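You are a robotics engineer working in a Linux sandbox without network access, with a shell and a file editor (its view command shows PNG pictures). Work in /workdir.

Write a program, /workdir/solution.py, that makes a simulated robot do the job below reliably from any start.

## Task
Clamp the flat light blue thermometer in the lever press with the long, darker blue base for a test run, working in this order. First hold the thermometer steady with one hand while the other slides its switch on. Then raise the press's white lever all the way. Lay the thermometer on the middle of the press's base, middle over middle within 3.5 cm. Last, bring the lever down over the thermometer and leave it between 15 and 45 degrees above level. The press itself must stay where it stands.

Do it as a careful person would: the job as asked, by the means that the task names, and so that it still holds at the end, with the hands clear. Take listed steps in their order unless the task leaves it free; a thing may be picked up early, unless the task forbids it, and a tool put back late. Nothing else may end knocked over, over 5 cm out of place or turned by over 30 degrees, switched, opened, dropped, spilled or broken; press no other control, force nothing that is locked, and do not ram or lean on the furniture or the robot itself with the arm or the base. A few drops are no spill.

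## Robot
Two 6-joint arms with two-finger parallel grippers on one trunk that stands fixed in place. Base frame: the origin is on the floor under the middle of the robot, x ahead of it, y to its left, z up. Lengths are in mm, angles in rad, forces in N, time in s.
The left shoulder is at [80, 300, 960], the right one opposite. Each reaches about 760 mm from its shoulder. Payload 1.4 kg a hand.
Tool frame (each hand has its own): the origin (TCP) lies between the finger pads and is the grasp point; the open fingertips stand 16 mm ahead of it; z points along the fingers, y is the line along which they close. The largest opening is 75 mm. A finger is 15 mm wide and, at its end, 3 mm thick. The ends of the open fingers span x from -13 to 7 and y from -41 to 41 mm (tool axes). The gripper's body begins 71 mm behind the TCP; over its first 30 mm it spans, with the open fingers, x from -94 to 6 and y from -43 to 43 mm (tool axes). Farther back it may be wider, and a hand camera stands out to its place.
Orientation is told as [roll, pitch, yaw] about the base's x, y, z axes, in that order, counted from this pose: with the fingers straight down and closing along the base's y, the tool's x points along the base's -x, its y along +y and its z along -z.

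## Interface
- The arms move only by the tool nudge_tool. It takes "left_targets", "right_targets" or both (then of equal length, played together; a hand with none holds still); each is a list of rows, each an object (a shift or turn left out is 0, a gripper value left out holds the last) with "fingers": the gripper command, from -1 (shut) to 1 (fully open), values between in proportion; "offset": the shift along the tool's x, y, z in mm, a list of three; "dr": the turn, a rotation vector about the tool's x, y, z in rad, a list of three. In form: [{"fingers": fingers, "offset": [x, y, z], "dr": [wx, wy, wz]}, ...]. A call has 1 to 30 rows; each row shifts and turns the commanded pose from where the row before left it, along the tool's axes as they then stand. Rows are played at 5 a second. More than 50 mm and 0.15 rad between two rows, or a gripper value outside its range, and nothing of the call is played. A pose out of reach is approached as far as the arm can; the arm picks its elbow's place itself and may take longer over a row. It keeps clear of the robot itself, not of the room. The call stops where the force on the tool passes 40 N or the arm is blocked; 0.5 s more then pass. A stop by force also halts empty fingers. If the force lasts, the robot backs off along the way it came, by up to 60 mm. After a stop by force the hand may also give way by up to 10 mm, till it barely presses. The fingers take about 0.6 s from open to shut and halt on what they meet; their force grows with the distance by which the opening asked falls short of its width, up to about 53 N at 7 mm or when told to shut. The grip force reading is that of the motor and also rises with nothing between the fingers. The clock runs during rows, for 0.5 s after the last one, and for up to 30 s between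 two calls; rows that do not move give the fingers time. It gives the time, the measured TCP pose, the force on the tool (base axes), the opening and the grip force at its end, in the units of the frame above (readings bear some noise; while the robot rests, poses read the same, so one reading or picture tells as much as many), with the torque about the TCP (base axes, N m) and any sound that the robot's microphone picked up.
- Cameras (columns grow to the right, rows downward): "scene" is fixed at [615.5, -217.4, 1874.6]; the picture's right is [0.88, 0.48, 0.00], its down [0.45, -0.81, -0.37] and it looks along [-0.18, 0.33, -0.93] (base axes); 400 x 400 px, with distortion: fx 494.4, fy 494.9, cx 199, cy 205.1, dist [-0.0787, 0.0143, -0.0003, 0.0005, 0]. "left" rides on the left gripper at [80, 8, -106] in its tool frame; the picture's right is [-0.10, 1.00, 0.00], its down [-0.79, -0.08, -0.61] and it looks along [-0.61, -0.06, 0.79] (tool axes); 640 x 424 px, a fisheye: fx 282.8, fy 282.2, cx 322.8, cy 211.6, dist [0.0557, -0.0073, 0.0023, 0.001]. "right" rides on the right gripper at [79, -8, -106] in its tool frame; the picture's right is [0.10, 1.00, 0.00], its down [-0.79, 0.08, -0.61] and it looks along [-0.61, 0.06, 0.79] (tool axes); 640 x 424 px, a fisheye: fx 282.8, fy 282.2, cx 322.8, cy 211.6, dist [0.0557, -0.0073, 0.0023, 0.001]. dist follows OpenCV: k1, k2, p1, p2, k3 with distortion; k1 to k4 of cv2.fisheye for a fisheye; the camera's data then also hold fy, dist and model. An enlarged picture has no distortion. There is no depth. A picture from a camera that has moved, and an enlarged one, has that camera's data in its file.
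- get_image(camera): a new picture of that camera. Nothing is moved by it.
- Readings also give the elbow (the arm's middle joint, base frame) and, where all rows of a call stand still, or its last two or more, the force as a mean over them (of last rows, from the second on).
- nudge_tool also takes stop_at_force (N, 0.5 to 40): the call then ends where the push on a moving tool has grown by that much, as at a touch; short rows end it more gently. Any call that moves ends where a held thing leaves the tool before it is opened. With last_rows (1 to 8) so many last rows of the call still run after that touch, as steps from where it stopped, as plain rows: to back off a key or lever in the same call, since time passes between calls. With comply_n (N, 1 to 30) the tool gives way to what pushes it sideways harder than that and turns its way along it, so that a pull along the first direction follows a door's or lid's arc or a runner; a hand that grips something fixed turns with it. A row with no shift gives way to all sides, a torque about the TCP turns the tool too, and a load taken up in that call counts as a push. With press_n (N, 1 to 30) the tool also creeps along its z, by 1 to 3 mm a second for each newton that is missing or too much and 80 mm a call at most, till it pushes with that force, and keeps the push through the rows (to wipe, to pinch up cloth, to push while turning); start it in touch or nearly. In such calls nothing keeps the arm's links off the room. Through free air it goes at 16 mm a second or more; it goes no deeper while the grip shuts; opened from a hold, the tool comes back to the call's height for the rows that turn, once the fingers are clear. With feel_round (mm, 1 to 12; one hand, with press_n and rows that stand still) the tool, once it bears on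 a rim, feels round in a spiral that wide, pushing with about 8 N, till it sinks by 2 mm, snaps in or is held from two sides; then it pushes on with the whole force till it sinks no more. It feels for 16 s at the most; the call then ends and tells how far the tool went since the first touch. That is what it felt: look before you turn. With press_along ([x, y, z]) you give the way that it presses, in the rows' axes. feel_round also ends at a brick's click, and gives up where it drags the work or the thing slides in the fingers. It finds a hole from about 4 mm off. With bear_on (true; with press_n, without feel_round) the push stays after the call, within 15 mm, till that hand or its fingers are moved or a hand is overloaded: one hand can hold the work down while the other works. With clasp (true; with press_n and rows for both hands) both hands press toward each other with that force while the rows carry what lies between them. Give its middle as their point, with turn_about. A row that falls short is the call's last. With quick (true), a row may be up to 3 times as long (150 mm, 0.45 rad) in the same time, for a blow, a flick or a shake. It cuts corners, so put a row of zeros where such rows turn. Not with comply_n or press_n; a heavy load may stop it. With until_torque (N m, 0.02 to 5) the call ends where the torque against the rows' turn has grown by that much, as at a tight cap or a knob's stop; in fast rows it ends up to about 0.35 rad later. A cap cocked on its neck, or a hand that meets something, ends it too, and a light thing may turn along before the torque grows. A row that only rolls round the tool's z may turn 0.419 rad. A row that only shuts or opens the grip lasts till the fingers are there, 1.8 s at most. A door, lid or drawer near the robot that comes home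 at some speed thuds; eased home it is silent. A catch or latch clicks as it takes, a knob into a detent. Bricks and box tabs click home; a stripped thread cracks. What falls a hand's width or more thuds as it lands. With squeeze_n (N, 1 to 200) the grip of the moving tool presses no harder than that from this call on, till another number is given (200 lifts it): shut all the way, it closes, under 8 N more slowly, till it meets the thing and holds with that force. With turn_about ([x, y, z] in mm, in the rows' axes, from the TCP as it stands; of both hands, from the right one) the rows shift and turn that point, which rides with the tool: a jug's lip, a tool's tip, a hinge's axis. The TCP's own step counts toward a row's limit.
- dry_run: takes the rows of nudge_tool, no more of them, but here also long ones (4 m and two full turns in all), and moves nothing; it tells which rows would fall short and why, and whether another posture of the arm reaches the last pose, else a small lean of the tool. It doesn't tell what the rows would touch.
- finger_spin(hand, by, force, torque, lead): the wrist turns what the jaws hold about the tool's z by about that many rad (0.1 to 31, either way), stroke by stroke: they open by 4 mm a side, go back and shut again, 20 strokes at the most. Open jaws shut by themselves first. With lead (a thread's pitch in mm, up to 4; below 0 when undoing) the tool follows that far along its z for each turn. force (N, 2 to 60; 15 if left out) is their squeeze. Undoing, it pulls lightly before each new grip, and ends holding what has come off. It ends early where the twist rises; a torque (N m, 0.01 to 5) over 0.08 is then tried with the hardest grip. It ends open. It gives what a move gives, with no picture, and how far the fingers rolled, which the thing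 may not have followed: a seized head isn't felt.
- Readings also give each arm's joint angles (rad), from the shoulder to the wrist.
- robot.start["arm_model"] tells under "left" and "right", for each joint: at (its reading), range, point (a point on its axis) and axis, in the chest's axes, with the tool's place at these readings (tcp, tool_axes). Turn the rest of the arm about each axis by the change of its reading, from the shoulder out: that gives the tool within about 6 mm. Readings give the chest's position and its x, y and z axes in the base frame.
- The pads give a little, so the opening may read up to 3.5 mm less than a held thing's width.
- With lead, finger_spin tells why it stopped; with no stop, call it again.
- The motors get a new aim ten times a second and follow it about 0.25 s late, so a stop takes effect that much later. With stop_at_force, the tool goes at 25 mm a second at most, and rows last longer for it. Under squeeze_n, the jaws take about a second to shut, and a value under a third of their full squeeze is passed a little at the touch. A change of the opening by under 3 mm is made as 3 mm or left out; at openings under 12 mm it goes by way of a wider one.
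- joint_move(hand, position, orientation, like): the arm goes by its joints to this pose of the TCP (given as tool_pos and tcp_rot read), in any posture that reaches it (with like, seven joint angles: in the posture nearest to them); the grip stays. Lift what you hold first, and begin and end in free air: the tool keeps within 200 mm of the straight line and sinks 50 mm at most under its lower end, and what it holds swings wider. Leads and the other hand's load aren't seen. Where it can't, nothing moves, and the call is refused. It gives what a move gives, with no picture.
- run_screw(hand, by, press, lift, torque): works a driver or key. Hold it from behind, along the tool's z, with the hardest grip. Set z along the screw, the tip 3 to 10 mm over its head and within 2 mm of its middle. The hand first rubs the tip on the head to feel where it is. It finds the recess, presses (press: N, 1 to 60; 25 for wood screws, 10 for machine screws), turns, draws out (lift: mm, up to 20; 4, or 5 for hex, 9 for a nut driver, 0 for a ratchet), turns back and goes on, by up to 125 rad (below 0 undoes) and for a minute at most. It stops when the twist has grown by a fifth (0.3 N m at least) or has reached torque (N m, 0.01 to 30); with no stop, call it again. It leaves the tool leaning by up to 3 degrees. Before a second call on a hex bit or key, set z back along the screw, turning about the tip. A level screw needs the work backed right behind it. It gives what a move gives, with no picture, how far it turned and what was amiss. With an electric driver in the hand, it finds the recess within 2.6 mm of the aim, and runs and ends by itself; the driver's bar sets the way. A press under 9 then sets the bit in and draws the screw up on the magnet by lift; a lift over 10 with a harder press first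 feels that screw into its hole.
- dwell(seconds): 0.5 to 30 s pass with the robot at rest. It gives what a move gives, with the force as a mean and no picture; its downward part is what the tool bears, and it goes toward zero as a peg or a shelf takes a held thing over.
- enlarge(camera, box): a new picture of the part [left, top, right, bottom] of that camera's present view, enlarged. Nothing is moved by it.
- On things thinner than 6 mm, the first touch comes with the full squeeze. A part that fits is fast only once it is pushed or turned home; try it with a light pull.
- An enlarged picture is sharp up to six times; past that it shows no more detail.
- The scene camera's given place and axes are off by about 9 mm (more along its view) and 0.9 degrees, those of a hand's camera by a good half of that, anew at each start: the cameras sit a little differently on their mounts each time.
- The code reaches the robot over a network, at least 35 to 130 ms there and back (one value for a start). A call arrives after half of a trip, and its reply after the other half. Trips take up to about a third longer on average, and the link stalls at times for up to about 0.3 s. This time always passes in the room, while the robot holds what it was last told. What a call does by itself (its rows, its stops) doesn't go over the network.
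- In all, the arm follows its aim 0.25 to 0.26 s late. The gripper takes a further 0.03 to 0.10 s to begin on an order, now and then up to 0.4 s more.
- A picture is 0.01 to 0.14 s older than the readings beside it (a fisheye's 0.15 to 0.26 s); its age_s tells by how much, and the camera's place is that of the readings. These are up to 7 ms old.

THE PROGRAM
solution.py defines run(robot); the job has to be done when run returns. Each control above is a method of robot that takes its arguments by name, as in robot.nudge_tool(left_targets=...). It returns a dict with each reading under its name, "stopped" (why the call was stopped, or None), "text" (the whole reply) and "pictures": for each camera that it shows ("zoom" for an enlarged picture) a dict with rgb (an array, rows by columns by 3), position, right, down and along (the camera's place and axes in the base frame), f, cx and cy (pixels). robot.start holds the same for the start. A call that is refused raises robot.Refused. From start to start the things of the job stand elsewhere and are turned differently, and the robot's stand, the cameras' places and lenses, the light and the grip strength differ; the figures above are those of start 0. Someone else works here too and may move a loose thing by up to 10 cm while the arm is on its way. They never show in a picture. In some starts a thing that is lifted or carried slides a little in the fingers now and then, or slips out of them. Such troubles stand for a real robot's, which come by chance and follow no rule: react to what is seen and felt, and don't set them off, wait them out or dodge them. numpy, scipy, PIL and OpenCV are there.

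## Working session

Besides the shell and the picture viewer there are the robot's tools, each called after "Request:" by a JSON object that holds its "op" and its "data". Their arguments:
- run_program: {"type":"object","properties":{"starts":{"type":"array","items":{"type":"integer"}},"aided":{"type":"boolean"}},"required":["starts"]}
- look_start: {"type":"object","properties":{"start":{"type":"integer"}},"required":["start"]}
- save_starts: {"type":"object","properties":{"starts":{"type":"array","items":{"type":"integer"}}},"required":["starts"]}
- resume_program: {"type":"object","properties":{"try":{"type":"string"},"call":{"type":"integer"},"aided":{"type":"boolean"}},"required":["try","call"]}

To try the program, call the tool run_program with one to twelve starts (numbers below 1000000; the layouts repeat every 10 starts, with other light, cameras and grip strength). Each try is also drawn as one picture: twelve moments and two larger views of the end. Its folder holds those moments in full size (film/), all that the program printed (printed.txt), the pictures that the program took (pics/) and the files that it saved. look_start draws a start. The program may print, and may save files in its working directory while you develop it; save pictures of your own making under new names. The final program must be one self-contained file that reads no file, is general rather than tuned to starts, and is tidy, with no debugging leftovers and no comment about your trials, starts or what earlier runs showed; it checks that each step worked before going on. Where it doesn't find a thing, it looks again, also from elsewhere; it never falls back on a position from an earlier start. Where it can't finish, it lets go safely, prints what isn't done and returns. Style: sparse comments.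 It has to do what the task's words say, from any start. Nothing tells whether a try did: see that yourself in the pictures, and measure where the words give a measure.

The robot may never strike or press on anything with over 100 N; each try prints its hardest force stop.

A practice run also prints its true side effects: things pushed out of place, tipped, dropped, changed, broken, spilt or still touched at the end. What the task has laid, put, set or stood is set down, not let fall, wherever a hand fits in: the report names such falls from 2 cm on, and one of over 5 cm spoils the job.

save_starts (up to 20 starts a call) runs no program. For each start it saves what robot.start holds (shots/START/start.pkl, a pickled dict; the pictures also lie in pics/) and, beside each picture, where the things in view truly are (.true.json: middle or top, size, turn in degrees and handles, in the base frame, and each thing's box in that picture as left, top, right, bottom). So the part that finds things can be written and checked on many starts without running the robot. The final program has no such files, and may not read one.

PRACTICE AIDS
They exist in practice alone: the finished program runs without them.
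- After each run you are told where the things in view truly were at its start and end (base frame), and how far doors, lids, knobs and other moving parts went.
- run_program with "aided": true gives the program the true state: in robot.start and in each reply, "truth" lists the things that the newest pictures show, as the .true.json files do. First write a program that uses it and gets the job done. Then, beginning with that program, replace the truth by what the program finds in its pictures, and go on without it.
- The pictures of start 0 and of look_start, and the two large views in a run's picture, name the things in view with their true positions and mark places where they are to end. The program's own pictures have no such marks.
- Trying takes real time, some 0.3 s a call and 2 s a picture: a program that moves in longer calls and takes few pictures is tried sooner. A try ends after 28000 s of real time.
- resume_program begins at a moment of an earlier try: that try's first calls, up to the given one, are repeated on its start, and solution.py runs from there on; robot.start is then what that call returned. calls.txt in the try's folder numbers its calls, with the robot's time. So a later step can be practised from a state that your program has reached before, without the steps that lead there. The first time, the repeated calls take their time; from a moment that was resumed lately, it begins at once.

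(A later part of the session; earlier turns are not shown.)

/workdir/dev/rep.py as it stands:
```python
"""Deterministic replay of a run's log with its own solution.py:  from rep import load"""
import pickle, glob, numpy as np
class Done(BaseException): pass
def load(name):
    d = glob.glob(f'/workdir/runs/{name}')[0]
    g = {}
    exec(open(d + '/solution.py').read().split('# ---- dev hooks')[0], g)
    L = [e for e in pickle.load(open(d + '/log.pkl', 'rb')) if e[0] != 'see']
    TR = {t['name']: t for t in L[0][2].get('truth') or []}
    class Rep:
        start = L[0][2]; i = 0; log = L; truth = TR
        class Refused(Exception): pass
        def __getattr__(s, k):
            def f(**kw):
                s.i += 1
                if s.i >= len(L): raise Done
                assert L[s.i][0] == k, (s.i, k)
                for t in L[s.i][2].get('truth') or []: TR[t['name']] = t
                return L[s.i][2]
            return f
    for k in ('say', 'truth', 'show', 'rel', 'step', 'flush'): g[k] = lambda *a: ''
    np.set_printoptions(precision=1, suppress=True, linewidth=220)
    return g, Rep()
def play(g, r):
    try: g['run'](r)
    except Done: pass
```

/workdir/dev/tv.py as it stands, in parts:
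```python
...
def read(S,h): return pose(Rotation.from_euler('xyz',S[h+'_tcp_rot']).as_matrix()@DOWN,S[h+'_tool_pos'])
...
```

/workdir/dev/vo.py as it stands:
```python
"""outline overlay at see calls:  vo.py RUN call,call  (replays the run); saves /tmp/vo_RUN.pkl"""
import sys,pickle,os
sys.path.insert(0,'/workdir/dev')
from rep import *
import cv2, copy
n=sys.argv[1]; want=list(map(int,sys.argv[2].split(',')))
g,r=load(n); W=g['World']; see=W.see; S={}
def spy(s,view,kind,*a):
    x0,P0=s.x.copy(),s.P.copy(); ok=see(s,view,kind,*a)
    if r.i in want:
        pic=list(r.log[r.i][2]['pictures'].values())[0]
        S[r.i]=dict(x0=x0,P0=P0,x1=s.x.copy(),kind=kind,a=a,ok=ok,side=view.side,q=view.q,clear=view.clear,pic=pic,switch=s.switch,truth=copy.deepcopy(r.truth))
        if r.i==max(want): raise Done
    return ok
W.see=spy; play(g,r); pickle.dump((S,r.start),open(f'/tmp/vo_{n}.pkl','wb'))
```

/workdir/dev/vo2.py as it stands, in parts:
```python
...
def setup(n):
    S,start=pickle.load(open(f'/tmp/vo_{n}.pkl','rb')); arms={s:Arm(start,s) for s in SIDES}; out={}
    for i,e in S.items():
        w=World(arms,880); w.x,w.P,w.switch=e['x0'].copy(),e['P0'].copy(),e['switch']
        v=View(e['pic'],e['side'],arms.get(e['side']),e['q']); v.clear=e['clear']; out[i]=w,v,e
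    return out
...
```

```bash
cd /workdir; grep -n -E "STROKE|END|FAILED|press|  n[0-9]" runs/027_start200/out.txt | cut -c1-210 | sed -n 8,70p
```

```text
12:  see 13 right press True (0.91, 127) moved [-19.3 -10.3 -21.6] [-2.9  0.2  4.4] at [587.2 121.7 886.6] -22.1 j0.0
13:  see 13 right press True (0.94, 132) moved [ 0.3  0.1 -0.4] [-0.2 -0.1 -0.1] at [587.2 122.2 886.9] -22.1 j0.1
20:FAILED the thermometer no longer lies as planned |T th 591 -47 891 y-90 t0 sw0.0 pr 572 123 910 y-22 t0 L-0.0
21:  see 22 scene press True (0.97, 182) moved [0.  0.1 0.1] [ 0.1 -0.  -0.1] at [591.  120.  884.5] -22.0 j-0.0
22:  see 22 scene press True (0.96, 179) moved [0.  0.1 0.1] [ 0.1 -0.  -0.1] at [591.  119.9 884.5] -22.0 j-0.0
23:  see 22 scene press True (0.95, 178) moved [ 0.  -0.   0.1] [ 0. -0. -0.] at [590.9 119.8 884.5] -22.0 j-0.1
51:FAILED the thermometer was not where the fingers went |T th 474 -158 891 y-171 t0 sw0.0 pr 572 123 910 y-22 t0 L-0.0
52:  see 74 scene press True (0.94, 176) moved [ 0.  -0.   0.1] [ 0. -0. -0.] at [592.3 119.8 880.4] -22.1 j-0.0
53:  see 74 scene press True (0.9, 169) moved [ 0.  -0.   0.1] [ 0. -0. -0.] at [592.3 119.8 880.4] -22.1 j-0.1
54:  see 74 scene press True (0.92, 172) moved [ 0. -0.  0.] [ 0. -0.  0.] at [592.3 119.8 880.4] -22.1 j-0.0
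76:STROKE 0.0 [10r l21 h16 a3.2 s19 W18- sl25] [40r l21 h16 a4.8 s18 W20- sl25] [80l l17 h18 a3.3 s20 W24+ sl0] gz [ 0.7  0.  -0.7] hz [ 0.   0.7 -0.7]
77:  see 103 right press True (0.64, 77) moved [4.4 4.8 8.4] [ 1.  -0.7 -0.6] at [592.  120.1 879.9] -22.0 j-0.0
78:  see 105 right press True (0.75, 101) moved [-0.6 -1.8  1.8] [-0.3 -0.1 -0. ] at [591.6 119.6 879.9] -22.0 j0.0
81:  see 112 left press True (0.82, 156) moved [-2.3 -1.  -3.9] [-0.2  0.4 -0.1] at [592.1 119.3 879. ] -22.1 j-0.0
82:  see 114 left press True (0.66, 119) moved [0.8 1.4 3.1] [ 0.1 -0.3  0.1] at [592.1 119.4 879.4] -22.1 j0.0
85:  n18 -0:2 -0:5 -0:8 -1:11 -1:14 -1:17 -1:20 -1:22 11:23 most 24 astray [-3.6 -2.7] drift [1.8 1.  2.3] rot [-0.5 -6.5  0.2] ft [28. 19.] tilt 0 dL 2
86:  see 139 right press False (0.4, 51) moved [-0. -0.  0.] [0. 0. 0.] at [592.1 119.4 879.4] -22.1 j10.9
87:  see 144 scene press True (0.82, 148) moved [2.2 0.6 0.1] [-0.1  0.  -0.6] at [594.4 119.2 879.7] -22.7 j10.9
88:  see 144 scene press True (0.81, 145) moved [2.2 0.6 0.1] [-0.1  0.  -0.6] at [594.4 119.2 879.7] -22.7 j10.9
89:  see 144 scene press True (0.82, 146) moved [-0.  -0.2  0.1] [-0.1  0.   0.1] at [594.3 119.1 879.9] -22.6 j11.2
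90:  END 11.2 |T th 476 -158 891 y-172 t0 sw13.0 pr 574 122 910 y-22 t0 L12.7
91:STROKE 11.2 [41r l21 h16 a5.0 s21 W20- sl25] [80l l17 h18 a3.2 s16 W24+ sl0] gz [ 0.9 -0.5 -0. ] hz [-0.2  0.8 -0.5]
92:  see 146 right press True (0.77, 115) moved [2.2 1.4 0.1] [-0.1 -0.4 -0.2] at [594.5 119.1 879.3] -22.6 j11.3
93:  see 148 right press True (0.71, 100) moved [-1.7 -1.2  1. ] [-0.1 -0.   0.2] at [593.8 118.5 879.6] -22.7 j11.3
96:  see 154 left press True (0.76, 111) moved [-2.4  0.8 -1.7] [-0.3  0.4  0.3] at [592.8 119.3 881.4] -22.5 j11.3
97:  see 156 left press True (0.75, 77) moved [ 1.  -2.7  1.2] [ 0.1 -0.4 -0.2] at [592.7 119.1 880.8] -22.4 j11.2
100:  n12 10:17 11:19 11:21 16:22 20:21 23:21 31:21 34:21 40:21 most 23 astray [-3.8 -3.9] drift [-4.6  1.3  0.2] rot [-1.1  3.4 -0.6] ft [35. 21.] tilt 0 dL 4
101:  see 177 right press True (0.73, 93) moved [-4.4 -0.8 -2.4] [-0.5 -0.4  0. ] at [588.1 121.3 880.7] -22.2 j39.9
102:  see 182 scene press False (0.61, 107) moved [0. 0. 0.] [-0.  0. -0.] at [588.1 121.3 880.7] -22.2 j39.9
103:  see 184 scene press False (0.63, 111) moved [-0.  0.  0.] [-0. -0.  0.] at [592.  120.  880.7] -20.0 j39.9
104:  see 185 scene press False (0.38, 68) moved [-0.  0.  0.] [0. 0. 0.] at [592.  120.  880.7] 160.0 j39.9
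105:  see 186 scene press False (0.0, 0) moved [0. 0. 0.] [ 0. -0.  0.] at [ 367.  -324.   880.7] -172.0 j39.9
106:  see 187 scene press False (0.37, 67) moved [-0.  0.  0.] [0. 0. 0.] at [592.  120.  880.7] 160.0 j39.9
107:  see 188 scene press False (0.62, 108) moved [-0.  0.  0.] [ 0. -0.  0.] at [583.   93.  880.7] 0.0 j39.9
108:  see 189 scene press False (0.61, 107) moved [ 0. -0.  0.] [ 0.  0. -0.] at [580.   96.  880.7] -4.0 j39.9
109:  see 192 left press True (0.64, 125) moved [2.7 1.9 0.5] [0.4 0.1 0.8] at [591.4 120.3 880.9] -21.4 j39.9
110:  see 192 left press True (0.62, 122) moved [2.6 1.9 0.5] [0.3 0.1 0.8] at [591.4 120.5 880.9] -21.4 j39.9
111:  see 192 left press True (0.66, 121) moved [ 0.5  0.  -0. ] [0.1 0.1 0. ] at [592.2 119.8 881. ] -21.3 j22.9
112:  END 22.85 |T th 476 -158 891 y-172 t0 sw13.0 pr 571 125 910 y-21 t0 L43.8
113:STROKE 22.85 [42r l20 h16 a5.7 s35 W20- sl40] [80l l17 h18 a3.4 s23 W24+ sl0] gz [ 0.7 -0.7  0.2] hz [-0.2  0.8 -0.5]
114:  see 195 right press True (0.52, 68) moved [-3.9  2.9  3. ] [0.3 0.3 0.1] at [590.4 121.8 881.9] -21.3 j22.9
115:  see 197 right press True (0.5, 53) moved [-0.3 -0.6 -0.4] [-0.   0.1  0.1] at [590.4 121.5 881.9] -21.3 j22.9
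118:  see 208 left press True (0.51, 79) moved [-2.8  0.4 -1.8] [ 0.2 -0.2 -0. ] at [588.5 122.8 882.4] -21.1 j22.9
119:  see 210 left press False (0.4, 57) moved [0. 0. 0.] [-0.  0. -0.] at [588.5 122.8 882.4] -21.1 j22.9
122:  see 219 right press False (0.35, 32) moved [ 0. -0.  0.] [-0. -0. -0.] at [588.5 122.8 882.4] -21.1 j22.9
123:FAILED the grip missed the lever |T th 476 -158 891 y-172 t0 sw13.0 pr 571 125 910 y-21 t0 L43.3
124:  see 224 scene press False (0.48, 81) moved [-0.  0.  0.] [0. 0. 0.] at [588.5 122.8 882.4] -21.1 j22.9
125:  see 226 scene press False (0.5, 85) moved [-0.  0. -0.] [-0. -0. -0.] at [589.  123.  882.4] -20.0 j22.9
126:  see 227 scene press False (0.49, 82) moved [0. 0. 0.] [-0. -0. -0.] at [595.  135.  882.4] -32.0 j22.9
127:  see 228 scene press False (0.43, 71) moved [ 0. -0.  0.] [ 0. -0. -0.] at [589.  120.  882.4] 160.0 j22.9
128:  see 229 scene press False (0.49, 83) moved [0. 0. 0.] [-0. -0.  0.] at [589.  108.  882.4] -12.0 j22.9
129:  see 230 scene press False (0.42, 70) moved [0. 0. 0.] [-0. -0.  0.] at [583.  111.  882.4] 148.0 j22.9
130:  see 231 scene press False (0.41, 67) moved [ 0. -0.  0.] [ 0. -0. -0.] at [592.  120.  882.4] 160.0 j22.9
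131:  see 234 left press True (0.65, 126) moved [ 0.2 -1.8  3.7] [-0.4 -0.3  0.7] at [587.8 123.1 882.2] -20.4 j22.9
132:  see 234 left press True (0.62, 121) moved [ 0.3 -1.8  3.7] [-0.4 -0.3  0.7] at [587.7 123.1 882.2] -20.4 j22.9
133:  see 234 left press True (0.81, 174) moved [-0. -0. -0.] [-0.  0. -0.] at [587.9 123.  882.2] -20.4 j43.4
136:STROKE 43.39 [80l l16 h18 a5.1 s22 W24+ sl0] gz [-0.3  1.  -0. ] hz [ 0.3 -0.5 -0.8]
137:  see 239 left press True (0.55, 95) moved [-2.  -0.6 -1. ] [-0.1  0.4 -0. ] at [587.7 123.  882.2] -20.5 j43.4
138:  see 241 left press True (0.59, 88) moved [-0.   1.4  1.4] [ 0.4 -0.2 -0.1] at [587.5 123.1 882.2] -20.5 j43.4
141:  see 250 right press False (0.0, 0) moved [0. 0. 0.] [ 0. -0. -0.] at [587.5 123.1 882.2] -20.5 j43.4
142:  see 252 right press False (0.0, 0) moved [0. 0. 0.] [-0. -0.  0.] at [587.5 123.1 882.2] -20.5 j43.4
145:  n16 44:15 45:15 49:15 57:15 66:14 74:12 79:12 81:12 80:14 most 14 astray [-9.5 -5. ] drift [3.3 2.1 0.8] rot [-1.   1.1  1.1] ft [31. 27.] tilt 0 dL -2
146:  see 275 left press True (0.62, 77) moved [ 3.6  5.6 -2.1] [0.2 0.7 1. ] at [594.5 125.5 882.1] -19.7 j80.5
```

```bash
cd /workdir; export OMP_NUM_THREADS=1; grep -n -E "STROKE|END|FAILED|press|  n[0-9]" runs/027_start210/out.txt | cut -c1-170 | grep -n -B14 -A8 "END 6[0-9]" | cut -d: -f2- | tail -26; (python dev/vo.py 027_start200 177,182,192,250 & wait); python dev/vo2.py 027_start200
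```

```text
  see 223 left press False (0.0, 0) moved [-0.  0. -0.] [ 0.  0. -0.] at [586.9 123.4 881.9] -20.1 j79.3
  see 225 left press False (0.0, 0) moved [-0.  0.  0.] [-0. -0.  0.] at [586.9 123.4 881.9] -20.1 j79.3
  n15 79:5 78:6 78:8 77:11 75:12 74:12 71:13 67:13 61:13 most 19 astray [-3.2  3.5] drift [-1.2  2.4  2. ] rot [-1.6 -1.3 -0.6] ft [18. 20.] tilt 0 dL 2
  see 246 right press True (0.58, 77) moved [-2.   0.4 -2.9] [-0.7  0.3  2.6] at [587.2 126.5 882. ] -17.5 j60.6
  see 251 scene press False (0.64, 107) moved [0. 0. 0.] [ 0.  0. -0.] at [587.2 126.5 882. ] -17.5 j60.6
  see 253 scene press False (0.63, 105) moved [-0. -0.  0.] [ 0. -0.  0.] at [586. 126. 882.] -16.0 j60.6
  see 254 scene press False (0.63, 106) moved [ 0. -0.  0.] [-0. -0. -0.] at [583. 123. 882.] -28.0 j60.6
  see 255 scene press False (0.0, 0) moved [0. 0. 0.] [-0. -0. -0.] at [ 781. -183.  882.] -92.0 j60.6
  see 256 scene press False (0.64, 107) moved [ 0. -0.  0.] [0. 0. 0.] at [583. 123. 882.] -24.0 j60.6
  see 257 scene press False (0.36, 63) moved [0. 0. 0.] [-0. -0.  0.] at [586. 120. 882.] 160.0 j60.6
  see 258 scene press False (0.11, 19) moved [ 0.  0. -0.] [0. 0. 0.] at [631.  39. 882.] 112.0 j60.6
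  see 261 left press True (0.69, 117) moved [ 4.6  3.1 -2.7] [-0.1  0.4  0.2] at [594.9 127.8 881.9] -17.4 j60.6
  see 261 left press True (0.68, 115) moved [ 4.6  3.1 -2.6] [-0.1  0.4  0.2] at [594.7 128.  881.9] -17.4 j60.6
  see 261 left press True (0.73, 128) moved [ 0.7 -0.  -0.2] [0.1 0.1 0. ] at [595.8 127.4 882. ] -17.3 j67.7
130:  END 67.74 |T th 550 141 905 y-169 t0 sw13.0 pr 573 130 910 y-18 t0 L62.2
STROKE 67.74 [59r l17 h26 a2.3 s17 W16+ sl33] [50r l19 h22 a4.4 s20 W16+ sl22] [32r l20 h30 a3.1 s13 W18+ sl33] gz [ 0.3 -0.7  0.7] hz [ 0.2  0.6 -0.8]
  see 264 right press True (0.58, 100) moved [-3.5  3.  -0.7] [-0.   0.1 -0.4] at [593.9 129.9 882.5] -17.6 j63.8
  see 266 right press True (0.63, 97) moved [-0.2  0.7  3.4] [ 0.3 -0.4 -0.2] at [593.1 129.6 882.6] -17.8 j63.4
  see 277 left press False (0.0, 0) moved [0. 0. 0.] [-0. -0. -0.] at [593.1 129.6 882.6] -17.8 j63.4
  see 279 left press False (0.0, 0) moved [-0. -0.  0.] [-0.  0.  0.] at [593.1 129.6 882.6] -17.8 j63.4
  n9 63:7 63:8 63:9 63:10 63:11 62:13 61:13 61:13 60:14 most 18 astray [-4.   1.4] drift [ 1.5  0.2 -0.6] rot [-0.7 -2.2  0.2] ft [17. 18.] tilt 0 dL -1
  see 298 right press True (0.58, 77) moved [-0.1 -1.6 -3.1] [-0.6  0.3  1.7] at [594.3 129.8 882.6] -16.0 j59.7
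  see 303 scene press True (0.73, 119) moved [-7.2 -0.7  0.1] [ 0.  -0.1 -0.2] at [587.3 131.4 882.5] -16.1 j58.1Traceback (most recent call last):
  File "<string>", line 1424, in stroke
  File "<string>", line 1328, in approach
  File "<string>", line 1111, in look
  File "/workdir/dev/vo.py", line 13, in spy
    if r.i==max(want): raise Done
                       ^^^^^^^^^^
rep.Done

During handling of the above exception, another exception occurred:

Traceback (most recent call last):
  File "/workdir/dev/vo.py", line 15, in <module>
    W.see=spy; play(g,r); pickle.dump((S,r.start),open(f'/tmp/vo_{n}.pkl','wb'))
               ~~~~^^^^^
  File "/workdir/dev/rep.py", line 25, in play
    try: g['run'](r)
         ~~~~~~~~^^^
  File "<string>", line 1476, in run
  File "<string>", line 1459, in until
  File "<string>", line 1470, in <lambda>
  File "<string>", line 1431, in stroke
  File "<string>", line 1412, in withdraw
  File "<string>", line 1192, in let_go
  File "<string>", line 705, in line
  File "<string>", line 684, in follow
  File "<string>", line 656, in send
  File "/workdir/dev/rep.py", line 17, in f
    assert L[s.i][0] == k, (s.i, k)
           ^^^^^^^^^^^^^^
AssertionError: (252, 'nudge_tool')
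Traceback (most recent call last):
  File "/workdir/dev/vo2.py", line 24, in <module>
    tile([draw(w,v,e,[e['x0'],e['x1']] if e['ok'] else [e['x0']]) for w,v,e in setup(sys.argv[1]).values()])
                                                                               ~~~~~^^^^^^^^^^^^^
  File "/workdir/dev/vo2.py", line 7, in setup
    S,start=pickle.load(open(f'/tmp/vo_{n}.pkl','rb')); arms={s:Arm(start,s) for s in SIDES}; out={}
                        ~~~~^^^^^^^^^^^^^^^^^^^^^^^^^
FileNotFoundError: [Errno 2] No such file or directory: '/tmp/vo_027_start200.pkl'
```

View /tmp/a.png

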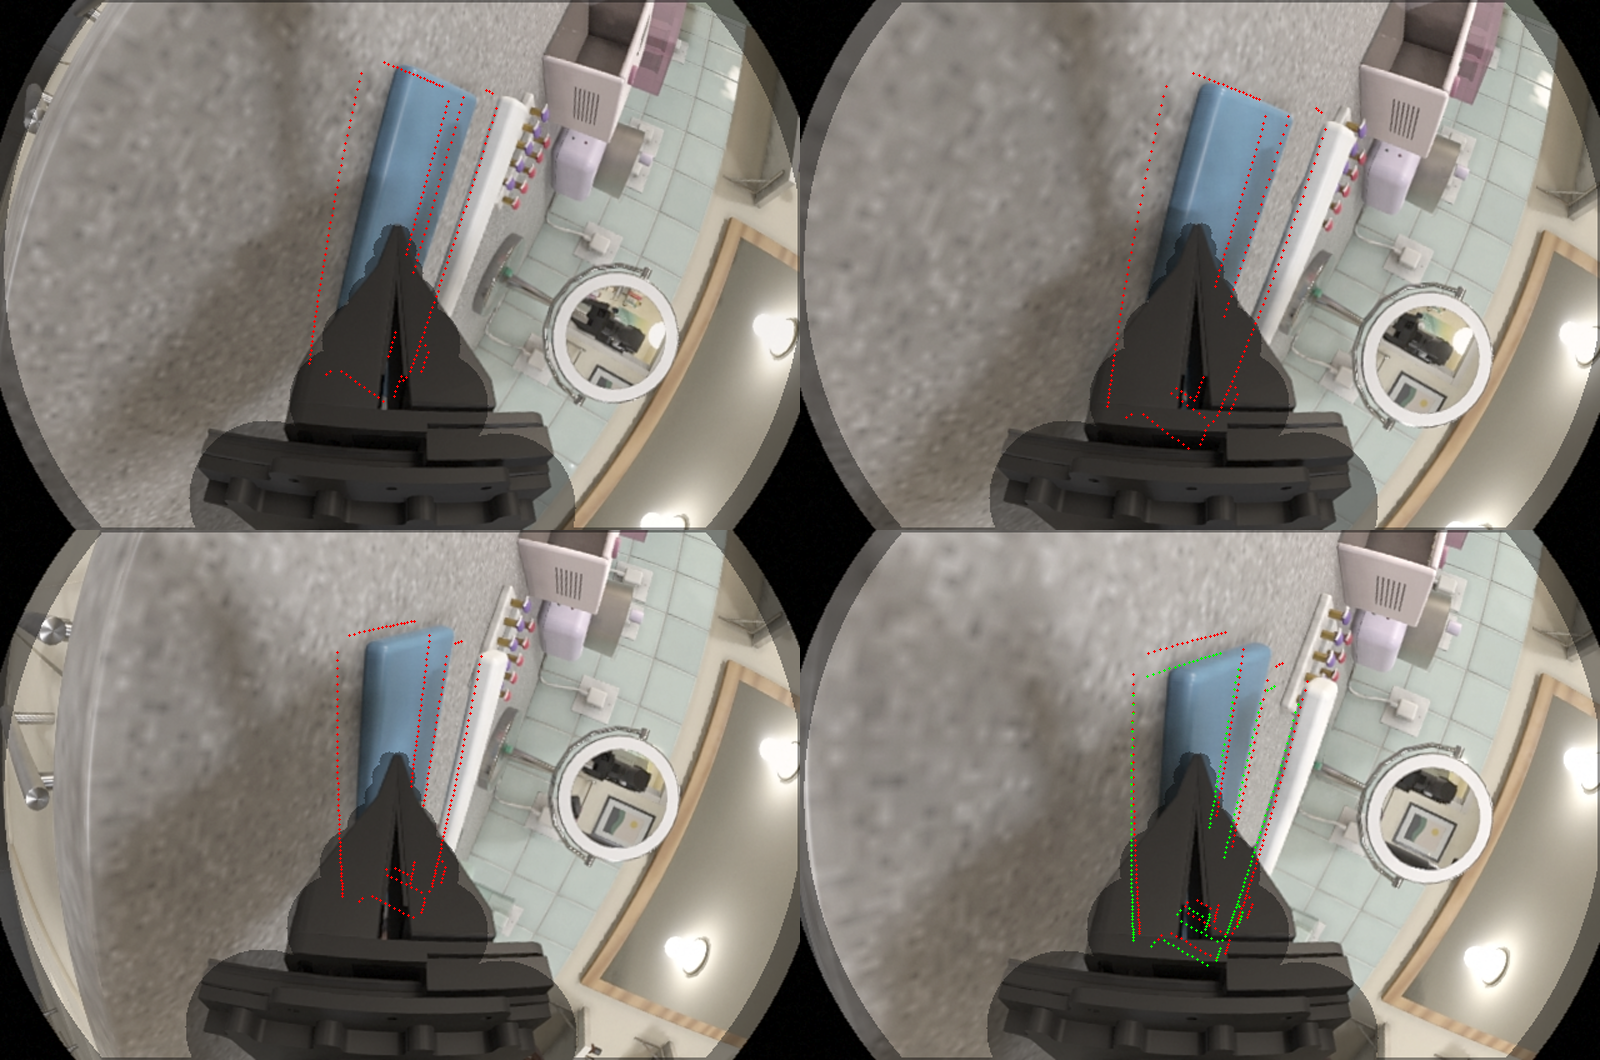

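```bash
cd /workdir; export OMP_NUM_THREADS=1; python - <<'E'
s=open('dev/vo.py').read()
s=s.replace("if r.i==max(want): raise Done","if r.i==max(want): done()").replace("def spy(","def done():\n    with open(f'/tmp/vo_{n}.pkl','wb') as f: pickle.dump((S,r.start),f)\n    os._exit(0)\ndef spy(")
s=s.replace("want=list(map(int,sys.argv[2].split(',')))","want=range(9999) if sys.argv[2]=='all' else list(map(int,sys.argv[2].split(',')))").replace("pickle.dump((S,r.start),open(f'/tmp/vo_{n}.pkl','wb'))","done()")
open('dev/vo.py','w').write(s)
s=open('dev/vo2.py').read()
s=s.replace("for w,v,e in setup(sys.argv[1]).values()])","for i,(w,v,e) in setup(sys.argv[1]).items() if str(i) in sys.argv[2].split(',')])")
open('dev/vo2.py','w').write(s)
E
(python dev/vo.py 027_start200 all & python dev/vo.py 027_start210 all; wait); python dev/vo2.py 027_start200 177,182,192,250
```

```text
(no output)
```

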